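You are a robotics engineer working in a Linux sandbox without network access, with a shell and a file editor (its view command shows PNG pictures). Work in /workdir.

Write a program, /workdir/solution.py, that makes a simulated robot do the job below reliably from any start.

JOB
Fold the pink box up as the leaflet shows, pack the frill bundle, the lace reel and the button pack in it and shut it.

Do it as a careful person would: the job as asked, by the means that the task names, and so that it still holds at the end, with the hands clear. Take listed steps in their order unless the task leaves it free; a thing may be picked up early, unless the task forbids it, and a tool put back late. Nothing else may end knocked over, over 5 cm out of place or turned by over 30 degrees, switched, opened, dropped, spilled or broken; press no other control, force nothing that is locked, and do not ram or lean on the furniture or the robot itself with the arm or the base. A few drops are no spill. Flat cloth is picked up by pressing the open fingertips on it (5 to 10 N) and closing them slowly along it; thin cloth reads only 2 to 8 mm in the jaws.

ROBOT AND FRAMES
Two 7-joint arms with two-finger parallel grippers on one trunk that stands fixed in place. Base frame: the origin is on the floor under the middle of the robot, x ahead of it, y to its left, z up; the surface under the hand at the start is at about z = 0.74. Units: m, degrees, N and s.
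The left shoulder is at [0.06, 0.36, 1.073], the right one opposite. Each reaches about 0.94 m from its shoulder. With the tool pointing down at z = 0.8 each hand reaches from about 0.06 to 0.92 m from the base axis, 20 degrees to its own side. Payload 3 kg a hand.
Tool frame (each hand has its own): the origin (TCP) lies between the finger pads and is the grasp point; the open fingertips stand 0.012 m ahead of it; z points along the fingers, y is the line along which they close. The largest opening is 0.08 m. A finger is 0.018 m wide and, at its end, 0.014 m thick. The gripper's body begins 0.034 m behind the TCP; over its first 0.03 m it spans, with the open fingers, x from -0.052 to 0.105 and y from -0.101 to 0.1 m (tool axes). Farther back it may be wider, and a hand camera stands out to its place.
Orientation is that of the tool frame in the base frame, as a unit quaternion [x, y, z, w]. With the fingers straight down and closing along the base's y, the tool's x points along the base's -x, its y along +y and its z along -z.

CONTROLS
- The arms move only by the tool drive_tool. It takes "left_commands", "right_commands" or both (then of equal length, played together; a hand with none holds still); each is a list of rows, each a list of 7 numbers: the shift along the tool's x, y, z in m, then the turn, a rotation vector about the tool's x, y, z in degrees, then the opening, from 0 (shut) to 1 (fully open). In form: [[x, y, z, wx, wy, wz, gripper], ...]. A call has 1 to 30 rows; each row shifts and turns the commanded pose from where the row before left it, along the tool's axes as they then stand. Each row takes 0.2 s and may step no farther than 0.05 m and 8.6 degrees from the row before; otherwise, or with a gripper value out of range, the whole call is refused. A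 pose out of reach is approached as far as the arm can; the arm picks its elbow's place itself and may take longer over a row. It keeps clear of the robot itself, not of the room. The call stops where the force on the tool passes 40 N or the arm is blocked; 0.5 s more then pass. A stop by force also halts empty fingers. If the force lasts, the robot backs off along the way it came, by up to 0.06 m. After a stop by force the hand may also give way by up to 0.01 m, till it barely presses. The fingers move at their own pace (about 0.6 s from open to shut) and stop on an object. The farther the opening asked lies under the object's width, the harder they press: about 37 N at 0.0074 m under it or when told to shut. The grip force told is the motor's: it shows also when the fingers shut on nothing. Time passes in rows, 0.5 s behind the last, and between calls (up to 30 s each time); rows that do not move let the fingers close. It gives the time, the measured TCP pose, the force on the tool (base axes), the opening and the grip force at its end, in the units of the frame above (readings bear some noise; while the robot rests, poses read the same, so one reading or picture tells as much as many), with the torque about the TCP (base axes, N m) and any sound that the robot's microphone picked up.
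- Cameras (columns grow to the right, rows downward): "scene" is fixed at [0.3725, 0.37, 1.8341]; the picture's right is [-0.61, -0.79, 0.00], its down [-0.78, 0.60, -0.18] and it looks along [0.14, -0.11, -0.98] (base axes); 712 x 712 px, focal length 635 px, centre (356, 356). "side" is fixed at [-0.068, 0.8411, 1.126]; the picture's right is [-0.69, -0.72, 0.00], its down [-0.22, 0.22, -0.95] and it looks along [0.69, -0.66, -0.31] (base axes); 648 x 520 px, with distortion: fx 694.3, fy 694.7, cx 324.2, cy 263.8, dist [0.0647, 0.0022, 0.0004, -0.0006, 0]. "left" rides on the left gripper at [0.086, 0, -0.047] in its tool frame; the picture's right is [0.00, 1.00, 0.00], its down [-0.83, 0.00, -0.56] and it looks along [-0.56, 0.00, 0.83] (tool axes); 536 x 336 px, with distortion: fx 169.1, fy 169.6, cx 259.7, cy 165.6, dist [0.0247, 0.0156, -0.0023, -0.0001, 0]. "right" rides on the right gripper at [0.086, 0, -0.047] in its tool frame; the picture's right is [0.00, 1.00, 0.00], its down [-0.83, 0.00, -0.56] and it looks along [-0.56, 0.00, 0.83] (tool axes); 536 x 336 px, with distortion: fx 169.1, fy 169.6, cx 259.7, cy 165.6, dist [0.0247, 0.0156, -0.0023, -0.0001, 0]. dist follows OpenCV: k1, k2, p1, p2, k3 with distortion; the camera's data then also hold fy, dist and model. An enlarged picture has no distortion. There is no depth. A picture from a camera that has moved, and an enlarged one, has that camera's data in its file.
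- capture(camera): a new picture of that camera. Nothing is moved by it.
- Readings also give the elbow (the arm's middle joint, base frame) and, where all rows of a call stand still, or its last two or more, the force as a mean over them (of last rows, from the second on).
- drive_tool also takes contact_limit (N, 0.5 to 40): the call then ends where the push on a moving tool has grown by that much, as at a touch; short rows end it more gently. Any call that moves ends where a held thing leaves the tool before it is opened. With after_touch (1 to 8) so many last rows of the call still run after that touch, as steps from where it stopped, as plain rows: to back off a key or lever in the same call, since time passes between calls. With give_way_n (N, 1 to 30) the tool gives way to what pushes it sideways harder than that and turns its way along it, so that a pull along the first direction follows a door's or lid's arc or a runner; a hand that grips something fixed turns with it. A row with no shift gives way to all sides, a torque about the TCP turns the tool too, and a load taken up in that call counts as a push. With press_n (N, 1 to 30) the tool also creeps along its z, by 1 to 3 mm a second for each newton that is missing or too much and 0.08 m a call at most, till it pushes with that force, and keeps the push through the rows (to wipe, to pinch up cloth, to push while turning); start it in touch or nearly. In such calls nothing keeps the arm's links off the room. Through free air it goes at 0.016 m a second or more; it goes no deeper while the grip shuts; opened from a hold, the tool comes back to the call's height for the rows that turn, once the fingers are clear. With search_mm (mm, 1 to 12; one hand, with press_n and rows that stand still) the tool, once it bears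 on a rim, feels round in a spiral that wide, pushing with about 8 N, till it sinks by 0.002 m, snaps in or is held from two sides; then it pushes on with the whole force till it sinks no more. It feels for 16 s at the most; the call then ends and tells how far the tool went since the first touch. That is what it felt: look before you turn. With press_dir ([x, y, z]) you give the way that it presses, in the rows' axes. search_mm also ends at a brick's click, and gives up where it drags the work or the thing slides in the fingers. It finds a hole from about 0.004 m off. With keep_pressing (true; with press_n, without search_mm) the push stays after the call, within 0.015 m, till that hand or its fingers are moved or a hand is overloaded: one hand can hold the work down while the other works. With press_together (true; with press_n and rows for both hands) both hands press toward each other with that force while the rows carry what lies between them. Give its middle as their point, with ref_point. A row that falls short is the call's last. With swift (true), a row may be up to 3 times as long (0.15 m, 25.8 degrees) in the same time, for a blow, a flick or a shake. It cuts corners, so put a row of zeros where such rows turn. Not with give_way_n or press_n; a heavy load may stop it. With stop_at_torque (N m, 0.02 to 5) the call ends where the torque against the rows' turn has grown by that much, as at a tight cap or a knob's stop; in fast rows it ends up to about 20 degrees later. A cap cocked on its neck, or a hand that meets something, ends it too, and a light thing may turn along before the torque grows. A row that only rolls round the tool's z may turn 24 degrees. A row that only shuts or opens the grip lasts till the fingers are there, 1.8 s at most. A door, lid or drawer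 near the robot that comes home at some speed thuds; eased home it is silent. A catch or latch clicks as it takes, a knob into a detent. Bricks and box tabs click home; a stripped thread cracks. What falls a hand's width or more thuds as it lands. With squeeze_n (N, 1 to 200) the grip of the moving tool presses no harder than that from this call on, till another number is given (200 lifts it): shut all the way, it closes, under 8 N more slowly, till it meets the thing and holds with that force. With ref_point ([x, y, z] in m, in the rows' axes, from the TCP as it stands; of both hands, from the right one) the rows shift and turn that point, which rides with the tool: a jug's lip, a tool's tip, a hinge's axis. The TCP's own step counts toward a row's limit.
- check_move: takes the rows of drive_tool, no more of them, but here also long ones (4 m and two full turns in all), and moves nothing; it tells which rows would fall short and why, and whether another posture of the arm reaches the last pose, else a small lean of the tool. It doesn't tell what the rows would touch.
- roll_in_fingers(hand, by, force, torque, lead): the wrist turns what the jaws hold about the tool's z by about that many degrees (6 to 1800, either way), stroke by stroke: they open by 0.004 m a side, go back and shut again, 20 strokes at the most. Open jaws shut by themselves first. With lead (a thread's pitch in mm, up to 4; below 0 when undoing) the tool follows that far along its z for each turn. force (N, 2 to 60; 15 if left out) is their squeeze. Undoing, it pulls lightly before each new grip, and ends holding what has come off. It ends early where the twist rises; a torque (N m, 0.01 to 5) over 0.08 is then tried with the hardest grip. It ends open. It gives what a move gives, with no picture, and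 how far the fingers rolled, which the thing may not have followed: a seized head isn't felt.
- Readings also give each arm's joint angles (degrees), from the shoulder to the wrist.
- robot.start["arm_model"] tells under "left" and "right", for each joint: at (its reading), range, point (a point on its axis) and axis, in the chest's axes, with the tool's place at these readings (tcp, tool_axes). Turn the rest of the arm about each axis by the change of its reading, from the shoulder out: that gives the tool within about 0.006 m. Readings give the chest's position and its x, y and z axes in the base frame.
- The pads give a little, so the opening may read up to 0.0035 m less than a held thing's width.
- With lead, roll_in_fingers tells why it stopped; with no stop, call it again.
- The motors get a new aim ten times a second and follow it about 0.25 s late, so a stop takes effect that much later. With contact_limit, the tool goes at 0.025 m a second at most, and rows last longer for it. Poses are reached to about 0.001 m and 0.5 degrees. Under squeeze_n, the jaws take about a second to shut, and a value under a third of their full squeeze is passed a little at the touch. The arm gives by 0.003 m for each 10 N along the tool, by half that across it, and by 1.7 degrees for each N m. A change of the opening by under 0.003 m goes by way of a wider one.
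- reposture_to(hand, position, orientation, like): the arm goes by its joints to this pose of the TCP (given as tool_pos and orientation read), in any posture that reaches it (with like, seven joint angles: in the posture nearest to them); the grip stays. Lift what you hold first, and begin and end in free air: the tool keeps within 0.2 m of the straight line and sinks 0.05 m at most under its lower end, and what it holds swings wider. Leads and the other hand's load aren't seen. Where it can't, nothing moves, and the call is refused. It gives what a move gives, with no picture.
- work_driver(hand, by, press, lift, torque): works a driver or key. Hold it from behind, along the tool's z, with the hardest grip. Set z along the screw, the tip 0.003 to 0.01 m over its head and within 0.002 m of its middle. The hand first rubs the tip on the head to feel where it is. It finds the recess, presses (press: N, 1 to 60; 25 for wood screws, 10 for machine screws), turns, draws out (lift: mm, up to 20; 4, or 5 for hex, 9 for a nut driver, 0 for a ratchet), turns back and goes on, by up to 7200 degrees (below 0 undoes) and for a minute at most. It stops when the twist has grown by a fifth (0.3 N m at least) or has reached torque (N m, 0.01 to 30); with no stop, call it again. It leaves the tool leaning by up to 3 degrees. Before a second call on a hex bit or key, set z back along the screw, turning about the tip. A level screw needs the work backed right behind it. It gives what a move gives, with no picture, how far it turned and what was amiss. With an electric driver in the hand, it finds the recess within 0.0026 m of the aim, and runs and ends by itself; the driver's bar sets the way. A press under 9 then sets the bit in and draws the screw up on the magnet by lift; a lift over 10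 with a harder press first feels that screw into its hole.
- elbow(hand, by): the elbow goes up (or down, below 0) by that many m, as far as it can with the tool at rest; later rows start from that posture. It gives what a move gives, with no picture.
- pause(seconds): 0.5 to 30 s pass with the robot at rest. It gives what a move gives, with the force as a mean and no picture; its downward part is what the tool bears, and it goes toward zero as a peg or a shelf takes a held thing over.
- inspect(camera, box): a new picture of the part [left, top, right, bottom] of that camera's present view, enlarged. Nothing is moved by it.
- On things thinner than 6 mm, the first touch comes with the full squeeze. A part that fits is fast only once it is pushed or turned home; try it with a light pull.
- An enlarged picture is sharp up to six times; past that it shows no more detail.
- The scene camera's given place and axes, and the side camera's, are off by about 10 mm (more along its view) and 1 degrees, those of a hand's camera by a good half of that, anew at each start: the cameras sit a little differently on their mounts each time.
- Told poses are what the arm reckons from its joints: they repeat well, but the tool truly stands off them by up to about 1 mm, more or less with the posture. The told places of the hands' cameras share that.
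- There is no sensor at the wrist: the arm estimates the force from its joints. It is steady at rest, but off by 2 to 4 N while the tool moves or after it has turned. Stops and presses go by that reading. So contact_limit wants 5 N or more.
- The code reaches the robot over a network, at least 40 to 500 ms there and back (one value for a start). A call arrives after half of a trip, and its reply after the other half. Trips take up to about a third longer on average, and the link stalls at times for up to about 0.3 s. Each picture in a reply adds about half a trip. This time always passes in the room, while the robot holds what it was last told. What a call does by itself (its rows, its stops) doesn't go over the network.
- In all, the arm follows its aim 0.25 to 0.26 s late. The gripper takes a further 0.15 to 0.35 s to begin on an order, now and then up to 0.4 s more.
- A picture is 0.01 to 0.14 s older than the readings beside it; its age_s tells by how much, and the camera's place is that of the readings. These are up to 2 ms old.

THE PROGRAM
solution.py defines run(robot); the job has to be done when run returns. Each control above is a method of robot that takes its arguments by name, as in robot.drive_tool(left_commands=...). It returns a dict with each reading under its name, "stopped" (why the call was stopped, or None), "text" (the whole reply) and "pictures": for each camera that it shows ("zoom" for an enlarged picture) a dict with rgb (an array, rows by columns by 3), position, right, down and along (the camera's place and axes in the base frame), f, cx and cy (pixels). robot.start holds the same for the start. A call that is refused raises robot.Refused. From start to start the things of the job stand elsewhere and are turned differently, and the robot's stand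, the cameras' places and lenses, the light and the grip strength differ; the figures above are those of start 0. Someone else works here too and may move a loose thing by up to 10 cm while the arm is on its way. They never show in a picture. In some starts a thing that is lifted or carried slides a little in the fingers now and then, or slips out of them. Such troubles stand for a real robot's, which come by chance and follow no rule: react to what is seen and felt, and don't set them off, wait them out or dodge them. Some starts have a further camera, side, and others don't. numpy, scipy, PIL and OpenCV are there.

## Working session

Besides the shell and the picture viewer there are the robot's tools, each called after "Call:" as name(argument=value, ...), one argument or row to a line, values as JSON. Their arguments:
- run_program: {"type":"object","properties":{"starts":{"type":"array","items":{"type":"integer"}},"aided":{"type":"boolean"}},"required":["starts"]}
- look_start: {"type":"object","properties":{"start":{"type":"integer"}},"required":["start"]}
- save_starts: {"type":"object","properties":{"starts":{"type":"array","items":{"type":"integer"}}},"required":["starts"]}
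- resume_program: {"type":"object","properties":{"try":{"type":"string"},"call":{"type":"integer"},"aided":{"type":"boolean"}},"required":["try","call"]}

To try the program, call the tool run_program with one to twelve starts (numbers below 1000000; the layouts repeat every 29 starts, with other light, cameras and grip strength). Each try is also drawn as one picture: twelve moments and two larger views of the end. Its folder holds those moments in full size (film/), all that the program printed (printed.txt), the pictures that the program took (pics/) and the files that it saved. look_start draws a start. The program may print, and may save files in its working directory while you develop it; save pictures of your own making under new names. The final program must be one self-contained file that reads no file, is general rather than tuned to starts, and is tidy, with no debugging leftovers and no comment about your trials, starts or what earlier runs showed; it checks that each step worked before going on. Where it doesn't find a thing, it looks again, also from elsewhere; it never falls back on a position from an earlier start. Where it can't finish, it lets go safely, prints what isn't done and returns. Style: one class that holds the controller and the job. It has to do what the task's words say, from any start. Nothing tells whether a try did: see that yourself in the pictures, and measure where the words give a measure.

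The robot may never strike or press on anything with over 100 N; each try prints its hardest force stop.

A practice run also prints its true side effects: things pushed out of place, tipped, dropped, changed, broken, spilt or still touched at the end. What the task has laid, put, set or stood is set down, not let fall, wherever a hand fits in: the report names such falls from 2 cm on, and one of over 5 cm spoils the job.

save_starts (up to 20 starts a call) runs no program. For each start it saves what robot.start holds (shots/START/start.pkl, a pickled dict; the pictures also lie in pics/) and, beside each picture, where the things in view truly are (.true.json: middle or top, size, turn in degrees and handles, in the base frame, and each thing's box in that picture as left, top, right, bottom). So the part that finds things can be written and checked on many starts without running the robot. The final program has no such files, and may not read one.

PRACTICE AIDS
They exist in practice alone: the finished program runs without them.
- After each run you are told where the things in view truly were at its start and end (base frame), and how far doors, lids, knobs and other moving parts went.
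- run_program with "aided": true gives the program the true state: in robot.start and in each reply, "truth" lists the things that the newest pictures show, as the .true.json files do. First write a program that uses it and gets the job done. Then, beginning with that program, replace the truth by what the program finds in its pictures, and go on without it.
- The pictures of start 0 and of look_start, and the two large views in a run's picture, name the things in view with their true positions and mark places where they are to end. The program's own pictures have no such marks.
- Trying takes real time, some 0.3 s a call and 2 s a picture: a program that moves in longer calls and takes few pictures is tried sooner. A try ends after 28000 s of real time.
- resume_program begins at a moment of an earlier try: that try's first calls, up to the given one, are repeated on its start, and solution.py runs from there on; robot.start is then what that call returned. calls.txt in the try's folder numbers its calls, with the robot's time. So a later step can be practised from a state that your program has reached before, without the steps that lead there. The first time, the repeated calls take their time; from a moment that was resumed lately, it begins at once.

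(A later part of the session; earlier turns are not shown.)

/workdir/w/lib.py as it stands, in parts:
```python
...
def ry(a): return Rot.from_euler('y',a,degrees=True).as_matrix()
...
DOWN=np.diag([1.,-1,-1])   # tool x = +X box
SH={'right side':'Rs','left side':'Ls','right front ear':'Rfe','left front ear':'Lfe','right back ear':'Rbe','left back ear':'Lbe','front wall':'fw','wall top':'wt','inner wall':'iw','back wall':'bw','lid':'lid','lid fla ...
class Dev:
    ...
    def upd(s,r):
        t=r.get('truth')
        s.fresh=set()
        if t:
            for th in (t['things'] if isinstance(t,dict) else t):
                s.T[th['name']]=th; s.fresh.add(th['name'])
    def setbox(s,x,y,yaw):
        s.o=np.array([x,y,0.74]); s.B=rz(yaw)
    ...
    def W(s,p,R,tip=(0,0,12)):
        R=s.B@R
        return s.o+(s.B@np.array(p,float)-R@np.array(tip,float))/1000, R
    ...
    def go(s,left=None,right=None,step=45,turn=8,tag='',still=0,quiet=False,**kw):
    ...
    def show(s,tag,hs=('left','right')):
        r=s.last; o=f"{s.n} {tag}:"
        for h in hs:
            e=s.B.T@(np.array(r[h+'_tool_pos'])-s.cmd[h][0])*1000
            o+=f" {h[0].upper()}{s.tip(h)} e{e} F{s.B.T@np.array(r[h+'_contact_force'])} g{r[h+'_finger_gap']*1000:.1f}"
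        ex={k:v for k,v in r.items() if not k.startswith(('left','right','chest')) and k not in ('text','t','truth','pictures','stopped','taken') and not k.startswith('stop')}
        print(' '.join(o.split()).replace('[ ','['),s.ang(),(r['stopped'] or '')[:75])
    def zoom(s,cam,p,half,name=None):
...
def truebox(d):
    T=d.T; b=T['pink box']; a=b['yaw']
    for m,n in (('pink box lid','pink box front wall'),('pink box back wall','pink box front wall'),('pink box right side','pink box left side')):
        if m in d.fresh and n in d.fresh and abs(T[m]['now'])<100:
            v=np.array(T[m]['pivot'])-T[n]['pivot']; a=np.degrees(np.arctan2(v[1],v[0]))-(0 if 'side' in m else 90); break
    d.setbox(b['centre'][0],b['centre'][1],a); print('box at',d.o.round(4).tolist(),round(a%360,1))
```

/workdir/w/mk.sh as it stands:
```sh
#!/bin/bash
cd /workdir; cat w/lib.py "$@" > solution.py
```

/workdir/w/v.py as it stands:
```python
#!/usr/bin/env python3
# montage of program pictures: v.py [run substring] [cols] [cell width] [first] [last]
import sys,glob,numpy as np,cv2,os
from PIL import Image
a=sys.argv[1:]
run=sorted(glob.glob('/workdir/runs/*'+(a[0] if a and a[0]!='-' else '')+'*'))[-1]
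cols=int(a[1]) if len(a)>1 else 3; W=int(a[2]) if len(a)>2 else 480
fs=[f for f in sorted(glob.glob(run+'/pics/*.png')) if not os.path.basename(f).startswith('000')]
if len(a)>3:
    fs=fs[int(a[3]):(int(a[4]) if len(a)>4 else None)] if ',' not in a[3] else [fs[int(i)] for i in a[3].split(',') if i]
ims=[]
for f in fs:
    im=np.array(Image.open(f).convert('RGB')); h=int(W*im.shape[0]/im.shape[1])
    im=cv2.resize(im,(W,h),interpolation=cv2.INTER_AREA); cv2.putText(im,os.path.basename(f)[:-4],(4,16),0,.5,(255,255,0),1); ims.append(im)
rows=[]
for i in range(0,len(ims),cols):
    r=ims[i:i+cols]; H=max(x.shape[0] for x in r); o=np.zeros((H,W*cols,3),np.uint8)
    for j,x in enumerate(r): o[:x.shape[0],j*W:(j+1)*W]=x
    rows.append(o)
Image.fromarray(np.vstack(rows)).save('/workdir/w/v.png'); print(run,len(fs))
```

Call:
run_program(
  starts=[12],
  aided=true,
)

```text
start 12: the program ran to its end; ended at 97 s after 31 calls; force stops 0; side effects: box is still touched; picture: runs/016_start12/film.png
truly, at the start (base frame, m): pink box middle [0.527, 0.117, 0.741], turned -179.0 degrees; frill bundle middle [0.369, 0.333, 0.75], turned -104.0 degrees; pink box inside top [0.527, 0.115, 0.743], turned -179.0 degrees; lace reel middle [0.513, -0.315, 0.75], turned 19.0 degrees; button pack middle [0.411, -0.267, 0.75], turned -13.0 degrees; pink box lid flap middle [0.533, -0.193, 0.741], turned to 0.0 degrees (shut 90.0, open 0.0); pink box inner wall middle [0.524, 0.284, 0.741], turned to -0.0 degrees (shut 90.0, open 0.0); pink box wall top middle [0.524, 0.255, 0.741], turned to -0.0 degrees (shut 90.0, open 0.0); pink box front wall middle [0.525, 0.225, 0.741], turned to -0.0 degrees (shut 90.0, open 0.0); pink box lid middle [0.531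, -0.094, 0.741], turned to 0.0 degrees (shut 90.0, open 0.0); pink box left lid wing middle [0.649, -0.095, 0.741], turned to 0.0 degrees (shut 90.0, open 0.0); pink box right front ear middle [0.397, 0.222, 0.741], turned to -0.0 degrees (shut 90.0, open 0.0); pink box left front ear middle [0.653, 0.227, 0.741], turned to -0.0 degrees (shut 90.0, open 0.0); pink box right lid wing middle [0.414, -0.1, 0.741], turned to 0.0 degrees (shut 90.0, open 0.0); pink box back wall middle [0.529, 0.009, 0.741], turned to -0.0 degrees (shut 90.0, open 0.0); pink box left back ear middle [0.657, 0.012, 0.741], turned to 0.0 degrees (shut 90.0, open 0.0)
truly, at the end (base frame, m): pink box middle [0.522, 0.106, 0.741], turned -179.0 degrees; frill bundle middle [0.369, 0.333, 0.75], turned -104.0 degrees; pink box inside top [0.522, 0.104, 0.743], turned -179.0 degrees; lace reel middle [0.513, -0.315, 0.75], turned 19.0 degrees; button pack middle [0.411, -0.267, 0.75], turned -13.0 degrees; pink box right side middle [0.394, 0.103, 0.742], turned to 1.1 degrees (shut 90.0, open 0.0); pink box left side middle [0.65, 0.109, 0.741], turned to 0.1 degrees (shut 90.0, open 0.0); pink box right front ear middle [0.392, 0.211, 0.742], turned to 0.0 degrees (shut 90.0, open 0.0); pink box right back ear middle [0.396, -0.004, 0.742], turned to 0.0 degrees (shut 90.0, open 0.0); pink box left back ear middle [0.652, 0.001, 0.742], turned to 0.1 degrees (shut 90.0, open 0.0); pink box left front ear middle [0.648, 0.216, 0.742], turned to 0.0 degrees (shut 90.0, open 0.0); pink box back wall middle [0.524, -0.002, 0.741], turned to 0.0 degrees (shut 90.0, open 0.0); pink box front wall middle [0.52, 0.214, 0.742], turned to 0.0 degrees (shut 90.0, open 0.0); pink box wall top middle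 [0.519, 0.244, 0.742], turned to -0.0 degrees (shut 90.0, open 0.0); pink box inner wall middle [0.518, 0.273, 0.742], turned to -0.0 degrees (shut 90.0, open 0.0); pink box left lid wing middle [0.644, -0.106, 0.742], turned to 0.0 degrees (shut 90.0, open 0.0)
truly, parts that move: pink box lid flap turns from 90 (shut) to 0 (open) degrees: 0 at the start, 0 to 0 on the way, 0 at the end; pink box inner wall turns from 90 (shut) to 0 (open) degrees: -0 at the start, -0 to -0 on the way, -0 at the end; pink box wall top turns from 90 (shut) to 0 (open) degrees: -0 at the start, -0 to -0 on the way, -0 at the end; pink box front wall turns from 90 (shut) to 0 (open) degrees: -0 at the start, -0 to -0 on the way, 0 at the end; pink box lid turns from 90 (shut) to 0 (open) degrees: 0 at the start, 0 to 0 on the way, -0 at the end; pink box left lid wing turns from 90 (shut) to 0 (open) degrees: 0 at the start, 0 to 0.1 on the way, 0 at the end; pink box right front ear turns from 90 (shut) to 0 (open) degrees: -0 at the start, -0 to -0 on the way, 0 at the end; pink box left front ear turns from 90 (shut) to 0 (open) degrees: -0 at the start, -0 to -0 on the way, 0 at the end
box at [0.527, 0.117, 0.74] 181.3
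2 press: L[0.2 50.3 3.5] e[0.3 0.3 1.5] F[1. -0.7 2.5] g80.1  |box 0,0,1 y-179 t0 
3 drag slow: L[14.2 50.7 3.3] e[-0.7 0.7 1.3] F[-2.4 -1.3 2.3] g79.8  |box 5,1,1 y-179 t0 
4 drag fast: L[29.4 50.6 3.3] e[-0.5 0.6 1.3] F[-2.9 0.2 1. ] g80.1  |box 11,2,1 y-179 t0 
5 press: L[29.7 50.6 3.2] e[-0.2 0.6 2.7] F[-1.5 -3. 7.9] g80.1  |box 11,2,1 y-179 t0 
6 drag back: L[16. 50.9 3.4] e[1. 0.9 2.9] F[4.6 -0.5 9. ] g80.1  |box 1,2,1 y-179 t0 
7 drag Y: L[14.5 64.3 3.4] e[-0.5 -0.7 2.9] F[1. -5. 9.3] g80.1  |box -1,9,1 y-179 t0 
8 drag X: L[28.9 65.6 3.2] e[-1.1 0.6 2.7] F[0.4 0.7 7.4] g80.1  |box 8,10,1 y-179 t0 
9 up: L[30.6 64.8 59.4] e[0.6 -0.2 -0.6] F[-0.1 -0.1 -0.1] g80.1  |box 8,10,1 y-179 t0 
box at [0.519, 0.107, 0.74] 181.3
13 hold: L[-61.9 0.5 6. ] e[0. 0. 0.] F[6.3 -3. 16.4] g80.1  |box -1,1,1 y-179 t0 
15 down: R[169. 0.5 0.8] e[0.6 0.5 -0.2] F[-0.2 1.6 0.7] g80.1  |box -1,1,1 y-179 t0 
16 squeeze: R[161.1 0.3 1.1] e[3.1 0.4 0.1] F[5.7 3.1 -0.6] g80.1  |box -2,1,1 y-179 t0 
17 arc: R[111.5 0. 41.6] e[0.2 0. 0.4] F[2.3 2.8 0. ] g80.1 Rs=1 |box -3,1,1 y-179 t0 
19 rel: R[159.2 0.1 25.6] e[0.9 0.1 0. ] F[-1.2 3.6 -1.2] g80.1 Rs=1 |box -3,1,1 y-179 t0 
20 90 again: R[112.1 0.3 41.2] e[0.8 0.3 -0. ] F[0.7 1.9 -0.6] g80.1 Rs=1 |box -3,1,1 y-179 t0 
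20 30s: L[-64.5 1. 5.9] e[-2.5 0.5 -0.1] F[2.4 -2.6 17.4] g80.1 R[112.1 0.3 41.2] e[0.8 0.3 -0. ] F[0.4 3.6 -0.2] g80.1 Rs=1 |box -3,1,1 y-179 t0 
21 rel: R[159. 0.1 25.7] e[0.7 0.1 0.1] F[-0.2 2.5 0.1] g80.1 Rs=1 |box -3,1,1 y-179 t0 
22 to 110: R[97.6 0.4 39.4] e[0.8 0.4 0.2] F[1.1 3.2 1.1] g80.1 Rs=1 |box -3,1,1 y-179 t0 
23 rel: R[146.2 0.1 22.7] e[1. 0.1 0.5] F[0.6 4.2 -0.1] g80.1 Rs=1 |box -3,1,1 y-179 t0 
24 to 130: R[85. 0.2 32.2] e[1. 0.2 -0.1] F[0.9 2. 0.3] g80.1 Rs=1 |box -3,1,1 y-179 t0 
25 rel: R[136.4 0.2 32.7] e[1.2 0.2 -0.2] F[-0.7 3.1 2.1] g80.1 Rs=1 |box -3,1,1 y-179 t0 
26 to 145: R[77.2 0.3 26. ] e[0.5 0.3 0. ] F[-1.1 1.3 0.3] g80.1 Rs=1 |box -3,1,1 y-179 t0 
27 rel: R[126.2 0.4 38. ] e[0.6 0.4 -0.2] F[-0.1 2.7 0.4] g80.1 Rs=1 |box -3,1,1 y-179 t0 
28 to 160: R[72.5 0.5 16.6] e[1.2 0.5 0.2] F[-0.3 2.2 1.2] g80.1 Rs=1 |box -3,1,1 y-179 t0 
29 rel: R[115.7 0.1 41.1] e[0.8 0.1 0.1] F[0.4 2.3 1.5] g80.1 Rs=1 |box -3,1,1 y-179 t0
```

```bash
cd /workdir
cat >> w/lib.py <<'E'
def frame(z,x):
    z=np.array(z,float);z/=np.linalg.norm(z);x=np.array(x,float);x=x-z*(x@z);x/=np.linalg.norm(x)
    return np.column_stack([x,np.cross(z,x),z])
def now(d,k):
    return d.T['pink box '+{v:k for k,v in SH.items()}[k]]['now']
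def rebox(d):
    b=d.T['pink box']; y0=np.degrees(np.arctan2(d.B[1,0],d.B[0,0])); dy=(b['yaw']-y0+180)%360-180
    d.setbox(b['centre'][0],b['centre'][1],y0+(dy if abs(dy)>0.8 else 0))
def sideW(d,s,th,r=36,y=0,cam=1,dz=0):
    a=np.radians(th); u=np.array([s*np.cos(a),0,np.sin(a)])
    return d.W(np.array([s*101.5,y,1.33+dz])+r*u,frame(-u,(0,cam,0)))
def squeeze(d,top=64,r0=46):
    def P(s,th,r,beta,y,dz=0):
        a=np.radians(th)
        return d.W((s*(101.5+r*np.cos(a)),y,1.0+dz+r*np.sin(a)),ry(s*beta)@DOWN,(-9*s,0,12))
    def both(seq,**kw):
        d.go(left=[P(-1,*q[:3],-25,*q[3:]) for q in seq],right=[P(1,*q[:3],25,*q[3:]) for q in seq],**kw)
    d.go(left=[d.W((-165,-25,150),DOWN)],right=[d.W((200,100,200),DOWN)],quiet=True)
    both([(0,58,0,60),(0,58,0,10)],quiet=True)
    both([(0,58,0,0)],step=3,quiet=True)
    both([(0,r0,0,0)],step=1.5,tag='squeeze')
    both([(a,r0,0) for a in range(8,top+1,8)],tag='arc')
    both([(top-15,52,0),(top-30,60,0),(top-30,75,0,60)],step=20,tag='rel')
E
cat > w/e9.py <<'E'
def run(robot):
    d=Dev(robot); truebox(d)
    d.zoom('scene',(0,0,0),300)
    squeeze(d)
    d.go(left=[d.W((-100,-300,250),DOWN)],right=[sideW(d,1,70,130)],quiet=True)
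    d.zoom('side',(0,0,50),220)
    for A,hold in ((75,0),(90,0),(90,30),(110,0),(130,0),(130,0),(130,30)):
        rebox(d); a0=max(52,now(d,'Rs'))
        d.go(right=[sideW(d,1,a0,75)+(0.55,),sideW(d,1,a0,37)],step=15,quiet=True)
        d.go(right=[sideW(d,1,a0,37)+(0,)],tag='grip')
        d.go(right=[sideW(d,1,a,37) for a in np.linspace(a0,A,12)],tag='to %d'%A,still=2)
        print('   torque',d.B.T@np.array(d.last['right_wrist_torque'])*100)
        if hold: d.last=robot.pause(seconds=hold); d.upd(d.last); d.show('hold',['right']); print('   torque',d.B.T@np.array(d.last['right_wrist_torque'])*100)
        if A==130 and hold: d.zoom('side',(0,0,50),220)
        b=max(52,A-35)
        d.go(right=[sideW(d,1,a,37) for a in np.linspace(A,b,6)]+[sideW(d,1,b,37)+(0.55,)]*5+[sideW(d,1,b,75)],tag='rel',still=2)
    d.last=robot.pause(seconds=30); d.upd(d.last); d.show('30s',['right'])
    d.zoom('side',(0,0,50),220)
E
w/mk.sh w/e9.py
```

```text
(no output)
```

Call:
run_program(
  starts=[12],
  aided=true,
)

```text
start 12: the program ran to its end; ended at 195 s after 42 calls; force stops 0; side effects: none; picture: runs/017_start12/film.png
truly, at the start (base frame, m): pink box middle [0.527, 0.117, 0.741], turned -179.0 degrees; frill bundle middle [0.369, 0.333, 0.75], turned -104.0 degrees; pink box inside top [0.527, 0.115, 0.743], turned -179.0 degrees; lace reel middle [0.513, -0.315, 0.75], turned 19.0 degrees; button pack middle [0.411, -0.267, 0.75], turned -13.0 degrees; pink box lid flap middle [0.533, -0.193, 0.741], turned to 0.0 degrees (shut 90.0, open 0.0); pink box inner wall middle [0.524, 0.284, 0.741], turned to -0.0 degrees (shut 90.0, open 0.0); pink box wall top middle [0.524, 0.255, 0.741], turned to -0.0 degrees (shut 90.0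, open 0.0); pink box front wall middle [0.525, 0.225, 0.741], turned to -0.0 degrees (shut 90.0, open 0.0); pink box lid middle [0.531, -0.094, 0.741], turned to 0.0 degrees (shut 90.0, open 0.0); pink box left lid wing middle [0.649, -0.095, 0.741], turned to 0.0 degrees (shut 90.0, open 0.0); pink box right front ear middle [0.397, 0.222, 0.741], turned to -0.0 degrees (shut 90.0, open 0.0); pink box left front ear middle [0.653, 0.227, 0.741], turned to -0.0 degrees (shut 90.0, open 0.0); pink box right lid wing middle [0.414, -0.1, 0.741], turned to 0.0 degrees (shut 90.0, open 0.0); pink box back wall middle [0.529, 0.009, 0.741], turned to -0.0 degrees (shut 90.0, open 0.0); pink box left back ear middle [0.657, 0.012, 0.741], turned to 0.0 degrees (shut 90.0, open 0.0)
truly, at the end (base frame, m): pink box middle [0.656, 0.102, 0.742], turned 176.0 degrees; frill bundle middle [0.369, 0.333, 0.75], turned -104.0 degrees; pink box inside top [0.656, 0.1, 0.743], turned 176.0 degrees; lace reel middle [0.513, -0.315, 0.75], turned 19.0 degrees; button pack middle [0.411, -0.267, 0.75], turned -13.0 degrees; pink box right side middle [0.53, 0.11, 0.752], turned to 23.5 degrees (shut 90.0, open 0.0); pink box right front ear middle [0.538, 0.218, 0.752], turned to 0.0 degrees (shut 90.0, open 0.0); pink box right back ear middle [0.523, 0.003, 0.752], turned to 0.0 degrees (shut 90.0, open 0.0); pink box front wall middle [0.663, 0.21, 0.742], turned to 0.0 degrees (shut 90.0, open 0.0); pink box back wall middle [0.649, -0.006, 0.742], turned to 0.0 degrees (shut 90.0, open 0.0); pink box wall top middle [0.665, 0.24, 0.742], turned to -0.0 degrees (shut 90.0, open 0.0); pink box inner wall middle [0.667, 0.269, 0.742], turned to -0.0 degrees (shut 90.0, open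 0.0); pink box right lid wing middle [0.525, -0.104, 0.742], turned to 0.3 degrees (shut 90.0, open 0.0); pink box left side middle [0.78, 0.094, 0.755], turned to 31.1 degrees (shut 90.0, open 0.0); pink box lid middle [0.642, -0.109, 0.742], turned to 0.0 degrees (shut 90.0, open 0.0); pink box left front ear middle [0.787, 0.201, 0.755], turned to 0.0 degrees (shut 90.0, open 0.0)
truly, parts that move: pink box lid flap turns from 90 (shut) to 0 (open) degrees: 0 at the start, 0 to 0 on the way, 0 at the end; pink box inner wall turns from 90 (shut) to 0 (open) degrees: -0 at the start, -0 to -0 on the way, -0 at the end; pink box wall top turns from 90 (shut) to 0 (open) degrees: -0 at the start, -0 to -0 on the way, -0 at the end; pink box front wall turns from 90 (shut) to 0 (open) degrees: -0 at the start, -0 to 0.3 on the way, 0 at the end; pink box lid turns from 90 (shut) to 0 (open) degrees: 0 at the start, 0 to 0 on the way, 0 at the end; pink box left lid wing turns from 90 (shut) to 0 (open) degrees: 0 at the start, 0 to 0 on the way, 0 at the end; pink box right front ear turns from 90 (shut) to 0 (open) degrees: -0 at the start, -0 to -0 on the way, 0 at the end; pink box left front ear turns from 90 (shut) to 0 (open) degrees: -0 at the start, -0 to -0 on the way, 0 at the end
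5 0.9] F[-2.3 4.4 -0.9] g0.0 Rs=25 Ls=29 |box -23,4,1 y-180 t0 
   torque [-96.9 -37.8 -12. ]
13 rel: R[147. 0.2 60.2] e[-0.6 0.1 -0.3] F[-2. 5. -0.2] g43.7 Rs=25 Ls=29 |box -23,4,1 y-180 t0 
15 grip: R[123.7 0.1 30.7] e[-0.6 0.1 0.2] F[-1.1 4.5 -0.2] g0.0 Rs=21 Ls=29 |box -15,1,1 y180 t0 
16 to 90: R[100.2 -0.1 39.1] e[-1.2 -0.1 0.8] F[-3. 5.6 0. ] g0.0 Rs=21 Ls=29 |box -15,1,1 y180 t0 
   torque [-105.  -49.    8.]
17 rel: R[143.7 0.3 62.5] e[-0.8 0.3 -0.2] F[-1. 5. 0.7] g43.7 Rs=21 Ls=29 |box -15,1,1 y180 t0 
19 grip: R[123.9 0.3 30.5] e[-0.4 0.3 0.1] F[-0.3 4.5 1.3] g0.0 Rs=24 Ls=30 |box -18,0,2 y179 t0 
20 to 90: R[100. 0.2 38.1] e[-1.5 0.2 -0.2] F[-3.3 4.6 1.4] g0.0 Rs=24 Ls=30 |box -18,0,2 y179 t0 
   torque [-87. -51.  -1.]
20 hold: R[100. 0.2 38.2] e[-1.5 0.2 -0.1] F[-2.5 4.9 0.1] g0.0 Rs=24 Ls=30 |box -18,0,2 y179 t0 
   torque [-89. -42.  -4.]
21 rel: R[143.2 -0.3 62.8] e[-1.3 -0.3 0. ] F[-2.1 5.5 0.5] g44.2 Rs=23 Ls=30 |box -18,0,2 y179 t0 
23 grip: R[122.9 0.4 30.2] e[-1.4 0.4 -0.3] F[-1.6 3.7 0.1] g0.0 Rs=23 Ls=31 |box -19,3,2 y179 t0 
24 to 110: R[88.1 0.1 36.3] e[-0.7 0.1 0.2] F[-3.7 4.6 0.3] g0.0 Rs=23 Ls=31 |box -19,3,2 y179 t0 
   torque [-83.1 -53.5   7. ]
25 rel: R[120.1 0.7 73.5] e[-0.8 0.7 -0.3] F[-1.5 5.7 0.5] g44.2 Rs=23 Ls=31 |box -19,3,2 y179 t0 
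27 grip: R[123.1 -0.1 29.8] e[-1.1 -0.1 -0.7] F[-1.8 4. 0.2] g0.0 Rs=23 Ls=31 |box -19,2,2 y178 t0 
28 to 130: R[76.8 0. 29.4] e[-0.9 0. -0.3] F[-3.1 3.5 1.3] g0.0 Rs=23 Ls=31 |box -19,2,2 y178 t0 
   torque [-82.7 -19.4  13. ]
29 rel: R[94.7 0.2 75.3] e[-0.2 0.2 -0.7] F[-2.7 4.4 -0.5] g43.9 Rs=23 Ls=31 |box -19,2,2 y178 t0 
31 grip: R[123.4 -0.3 30.3] e[-0.9 -0.3 -0.1] F[-1.2 4.2 -0.5] g0.0 Rs=23 Ls=32 |box -18,2,2 y177 t0 
32 to 130: R[77.4 0. 28.9] e[-0.3 0. -0.8] F[-5.3 3.8 1.3] g0.0 Rs=23 Ls=32 |box -18,2,2 y177 t0 
   torque [-76.7 -38.7   6. ]
33 rel: R[94.9 -0.1 75.3] e[-0.1 -0. -0.7] F[-3.7 4.1 1.4] g43.9 Rs=23 Ls=32 |box -18,2,2 y177 t0 
35 grip: R[124.5 0.3 29.6] e[0.2 0.3 -0.9] F[-0.9 4.8 1.7] g0.0 Rs=24 Ls=32 |box -18,2,2 y176 t0 
36 to 130: R[79.1 0.6 28.6] e[1.5 0.6 -1.1] F[-5. 4. 0.7] g0.0 Rs=24 Ls=31 |box -17,2,2 y176 t0 
   torque [-90.  -40.8   5. ]
36 hold: R[79. 0.6 28.7] e[1.4 0.6 -1. ] F[-4.9 3.9 1.7] g0.0 Rs=24 Ls=31 |box -17,2,2 y176 t0 
   torque [-91.3 -35.8   3. ]
38 rel: R[95.7 -0.2 74.4] e[0.7 -0.1 -1.6] F[-4.1 4.7 1.2] g43.9 Rs=24 Ls=31 |box -17,2,2 y176 t0 
38 30s: R[95.7 -0.2 74.4] e[0.7 -0.1 -1.6] F[-3.3 4.6 -0.7] g43.9 Rs=24 Ls=31 |box -17,2,2 y176 t0
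```

```bash
cd /workdir; head -9 runs/017_start12/printed.txt; python3 w/v.py - 2 500
```

```text
box at [0.527, 0.117, 0.74] 181.3
5 squeeze: L[-162.8 -26.5 3.4] e[-6.2 -1.6 2.4] F[-16.9 -3.5 -1.9] g80.1 R[162.9 24.8 0.9] e[6.3 -0.2 -0.1] F[15.7 5.2 4.1] g80.1  |box -0,-1,3 y-178 t1 
6 arc: L[-136.1 -26.3 48.4] e[-5.3 -1.3 6.1] F[-8.2 -4.1 8.9] g80.1 R[134.5 24.5 47.6] e[3.8 -0.5 5.3] F[13. 8.6 13.3] g79.8 Rs=61 Ls=63 |box -1,-1,1 y-178 t0 
7 rel: L[-172.6 -24.8 102.8] e[0.1 0.2 -0.1] F[1.7 -0.7 -1.5] g80.1 R[172.4 25.5 102.5] e[-0.3 0.5 -0.4] F[-0.8 1.8 -0.1] g80.1 Rs=28 Ls=29 |box 0,0,2 y-178 t0 
11 grip: R[124. 0.5 30.4] e[-0.3 0.5 -0. ] F[-1.1 5.5 1.2] g0.0 Rs=25 Ls=29 |box -23,4,1 y-180 t0 
12 to 75: R[110.6 0.5 38. ] e[-0.4 0.5 0.9] F[-2.3 4.4 -0.9] g0.0 Rs=25 Ls=29 |box -23,4,1 y-180 t0 
   torque [-96.9 -37.8 -12. ]
13 rel: R[147. 0.2 60.2] e[-0.6 0.1 -0.3] F[-2. 5. -0.2] g43.7 Rs=25 Ls=29 |box -23,4,1 y-180 t0 
15 grip: R[123.7 0.1 30.7] e[-0.6 0.1 0.2] F[-1.1 4.5 -0.2] g0.0 Rs=21 Ls=29 |box -15,1,1 y180 t0 
/workdir/runs/017_start12 4
```

View /workdir/w/v.png

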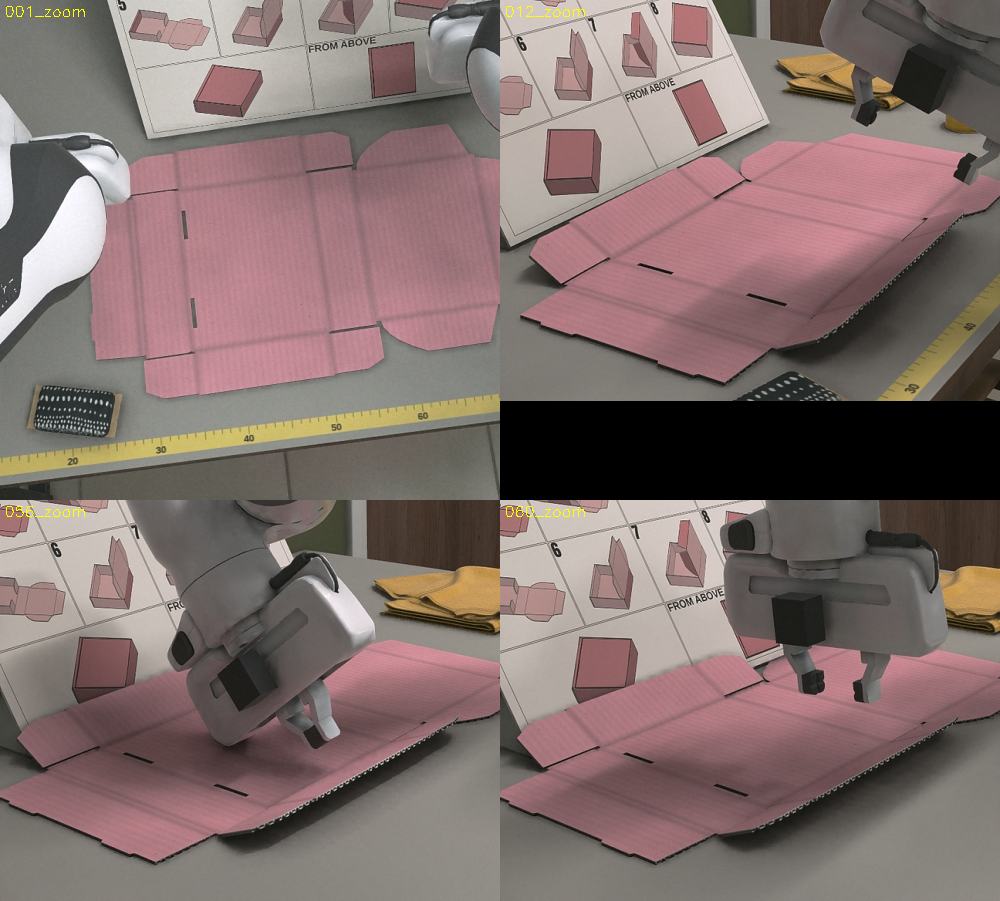

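```bash
cd /workdir; python3 - <<'E'
s=open('w/lib.py').read()
s=s.replace("both([(a,r0,0) for a in range(8,top+1,8)],tag='arc')","both([(a,r0-max(0,a-64)/5,0) for a in range(8,top+1,8)],tag='arc')")
s=s.replace("both([(top-15,52,0),(top-30,60,0),(top-30,75,0,60)],step=20,tag='rel')","both([(top-15,48,0),(top-30,54,0),(top-45,62,0),(top-45,75,0,60)],step=20,tag='rel')")
open('w/lib.py','w').write(s)
s=open('w/e9.py').read()
s=s.replace("squeeze(d)","squeeze(d,80)").replace("((75,0),(90,0),(90,30),(110,0),(130,0),(130,0),(130,30))","((90,0),(90,30),(110,0),(130,0),(130,0),(130,30))")
s=s.replace("(0.55,)","(0.7,)").replace("print('   torque',d.B.T@np.array(d.last['right_wrist_torque'])*100)","pass")
s=s.replace("d.go(right=[sideW(d,1,a0,37)+(0,)],tag='grip')","d.go(right=[sideW(d,1,a0,37)+(0,)],tag='grip')\n        if d.last['right_finger_gap']<0.0005: d.zoom('side',(0,0,50),220); return")
open('w/e9.py','w').write(s)
E
w/mk.sh w/e9.py
```

```text
(no output)
```

Call:
run_program(
  starts=[12],
  aided=true,
)

```text
start 12: the program ran to its end; ended at 183 s after 38 calls; force stops 0; side effects: none; picture: runs/018_start12/film.png
truly, at the start (base frame, m): pink box middle [0.527, 0.117, 0.741], turned -179.0 degrees; frill bundle middle [0.369, 0.333, 0.75], turned -104.0 degrees; pink box inside top [0.527, 0.115, 0.743], turned -179.0 degrees; lace reel middle [0.513, -0.315, 0.75], turned 19.0 degrees; button pack middle [0.411, -0.267, 0.75], turned -13.0 degrees; pink box lid flap middle [0.533, -0.193, 0.741], turned to 0.0 degrees (shut 90.0, open 0.0); pink box inner wall middle [0.524, 0.284, 0.741], turned to -0.0 degrees (shut 90.0, open 0.0); pink box wall top middle [0.524, 0.255, 0.741], turned to -0.0 degrees (shut 90.0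, open 0.0); pink box front wall middle [0.525, 0.225, 0.741], turned to -0.0 degrees (shut 90.0, open 0.0); pink box lid middle [0.531, -0.094, 0.741], turned to 0.0 degrees (shut 90.0, open 0.0); pink box left lid wing middle [0.649, -0.095, 0.741], turned to 0.0 degrees (shut 90.0, open 0.0); pink box right front ear middle [0.397, 0.222, 0.741], turned to -0.0 degrees (shut 90.0, open 0.0); pink box left front ear middle [0.653, 0.227, 0.741], turned to -0.0 degrees (shut 90.0, open 0.0); pink box right lid wing middle [0.414, -0.1, 0.741], turned to 0.0 degrees (shut 90.0, open 0.0); pink box back wall middle [0.529, 0.009, 0.741], turned to -0.0 degrees (shut 90.0, open 0.0); pink box left back ear middle [0.657, 0.012, 0.741], turned to 0.0 degrees (shut 90.0, open 0.0)
truly, at the end (base frame, m): pink box middle [0.544, 0.12, 0.742], turned -179.0 degrees; frill bundle middle [0.369, 0.333, 0.75], turned -104.0 degrees; pink box inside top [0.544, 0.119, 0.743], turned -179.0 degrees; lace reel middle [0.513, -0.315, 0.75], turned 19.0 degrees; button pack middle [0.411, -0.267, 0.75], turned -13.0 degrees; pink box right side middle [0.436, 0.118, 0.767], turned to 76.7 degrees (shut 90.0, open 0.0); pink box right back ear middle [0.439, 0.01, 0.767], turned to 0.0 degrees (shut 90.0, open 0.0); pink box right front ear middle [0.434, 0.225, 0.767], turned to -0.1 degrees (shut 90.0, open 0.0); pink box back wall middle [0.546, 0.012, 0.742], turned to -0.0 degrees (shut 90.0, open 0.0); pink box front wall middle [0.542, 0.229, 0.742], turned to 0.3 degrees (shut 90.0, open 0.0); pink box wall top middle [0.541, 0.258, 0.742], turned to -0.0 degrees (shut 90.0, open 0.0); pink box inner wall middle [0.54, 0.288, 0.742], turned to -0.0 degrees (shut 90.0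, open 0.0); pink box left side middle [0.667, 0.123, 0.757], turned to 36.0 degrees (shut 90.0, open 0.0); pink box right lid wing middle [0.431, -0.097, 0.742], turned to 0.4 degrees (shut 90.0, open 0.0); pink box lid middle [0.549, -0.091, 0.741], turned to 0.0 degrees (shut 90.0, open 0.0); pink box left back ear middle [0.669, 0.015, 0.757], turned to -0.0 degrees (shut 90.0, open 0.0)
truly, parts that move: pink box lid flap turns from 90 (shut) to 0 (open) degrees: 0 at the start, 0 to 0 on the way, 0 at the end; pink box inner wall turns from 90 (shut) to 0 (open) degrees: -0 at the start, -0 to -0 on the way, -0 at the end; pink box wall top turns from 90 (shut) to 0 (open) degrees: -0 at the start, -0 to -0 on the way, -0 at the end; pink box front wall turns from 90 (shut) to 0 (open) degrees: -0 at the start, -0 to 0.5 on the way, 0.3 at the end; pink box lid turns from 90 (shut) to 0 (open) degrees: 0 at the start, -0.1 to 0.2 on the way, 0 at the end; pink box left lid wing turns from 90 (shut) to 0 (open) degrees: 0 at the start, 0 to 0 on the way, 0 at the end; pink box right front ear turns from 90 (shut) to 0 (open) degrees: -0 at the start, -0.1 to -0 on the way, -0.1 at the end; pink box left front ear turns from 90 (shut) to 0 (open) degrees: -0 at the start, -0 to -0 on the way, -0 at the end
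 -3.7 -1.9] g80.1 R[163.4 24.6 1.2] e[6.8 -0.5 0.2] F[15. 6.3 3.9] g80.1  |box -0,-1,3 y-179 t0 
6 arc: L[-123.6 -26.6 53.3] e[-5.5 -1.6 10.2] F[-6. -3.9 16. ] g80.1 R[118.6 24.2 53. ] e[0.8 -0.8 9.9] F[7.7 8.2 20.5] g79.8 Rs=79 Ls=78 |box -2,-1,1 y-178 t0 
7 rel: L[-172.2 -24.7 104.5] e[-0.2 0.4 0.5] F[2.6 0.3 -2. ] g80.1 R[171.4 25.7 104.5] e[-0.5 0.7 0.5] F[-1.1 1.9 -0.5] g80.1 Rs=38 Ls=37 |box -1,-1,2 y-179 t0 
11 grip: R[122.9 0.1 32.9] e[-1.3 0.1 2.4] F[-2.3 6. 3.2] g2.3 Rs=47 Ls=37 |box -8,1,1 y-179 t0 
12 to 90: R[98.5 -0.4 44.4] e[-2.9 -0.4 6.1] F[-2.5 7.1 12.7] g2.1 Rs=86 Ls=37 |box -7,1,1 y-179 t0 
13 rel: R[143.6 0.3 63.2] e[-1. 0.3 0.4] F[-2.1 5.6 -0.1] g55.4 Rs=44 Ls=37 |box -7,0,1 y-179 t0 
15 grip: R[123.1 0.3 31.6] e[-1.1 0.4 1.1] F[-2. 5.5 2.3] g2.3 Rs=50 Ls=37 |box -3,0,1 y-179 t0 
16 to 90: R[100.2 -0.4 40.5] e[-1.2 -0.3 2.2] F[-1.5 2.6 4.6] g2.1 Rs=88 Ls=37 |box -3,-2,1 y-179 t0 
16 hold: R[100.5 -0.5 40.4] e[-0.9 -0.4 2.1] F[-2.1 5.7 4.4] g2.1 Rs=89 Ls=37 |box -2,-2,2 y-178 t0 
17 rel: R[142.9 0.2 62.9] e[-1.7 0.3 0.1] F[-0.6 5.1 -0.7] g55.9 Rs=51 Ls=36 |box -3,0,2 y-179 t0 
19 grip: R[122.8 0.1 30.5] e[-1.4 0.1 -0. ] F[-0.8 5.8 1.7] g2.1 Rs=52 Ls=36 |box -1,0,2 y-179 t0 
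20 to 110: R[87.6 0.2 36.1] e[-1.2 0.3 0. ] F[-3.6 4.1 0.4] g2.1 Rs=109 Ls=36 fw=0 bw=-0 |box -3,-1,2 y-178 t0 
21 rel: R[120.1 0.9 73.4] e[-0.8 0.9 -0.4] F[-1.1 5.2 1.9] g56.4 Rs=58 Ls=36 |box -1,-1,2 y-179 t0 
23 grip: R[120.1 0.5 32.2] e[-1.1 0.5 -0.5] F[-1.2 5.2 0.5] g2.1 Rs=58 Ls=36 |box 0,0,2 y-179 t0 
24 to 130: R[76.1 -0.1 29.9] e[-1.6 -0.1 0.2] F[-3.1 4.2 1.3] g2.1 Rs=129 Ls=36 |box -3,-1,2 y-178 t0 
25 rel: R[94.3 0.1 75.8] e[-0.6 0.1 -0.2] F[-2.6 3.2 1.2] g55.9 Rs=68 Ls=36 |box -3,-1,2 y-179 t0 
27 grip: R[114.6 0.4 35.5] e[-1. 0.5 -0.1] F[-2.2 5.9 0. ] g2.1 Rs=68 Ls=36 |box -1,0,2 y-179 t0 
28 to 130: R[77.4 0.4 30.3] e[-0.3 0.4 0.6] F[-3.8 6.6 5. ] g2.1 Rs=129 Ls=36 |box -2,0,2 y-178 t0 
29 rel: R[94.7 0.5 76.3] e[-0.2 0.5 0.3] F[-2.9 5. 0.4] g55.9 Rs=72 Ls=36 |box -2,0,2 y-179 t0 
31 grip: R[112.3 0.7 36.6] e[-0.9 0.7 0.2] F[-1.6 5.5 0.6] g2.1 Rs=72 Ls=36 |box -1,0,2 y-179 t0 
32 to 130: R[77.7 1.1 30.1] e[0. 1.1 0.4] F[-3.4 3.6 2.1] g2.1 Rs=129 Ls=36 |box -1,1,2 y-179 t0 
32 hold: R[77.7 1.1 30.1] e[0. 1.1 0.4] F[-4.3 3.3 0.8] g2.1 Rs=129 Ls=36 |box -1,1,2 y-178 t0 
34 rel: R[94.9 0.3 76. ] e[0. 0.3 0. ] F[-4.1 4.4 0.8] g55.9 Rs=77 Ls=36 |box 0,0,2 y-179 t0 
34 30s: R[94.9 0.3 75.9] e[0. 0.3 -0.1] F[-1.8 3.6 0.3] g55.9 Rs=77 Ls=36 |box 0,0,2 y-179 t0
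```

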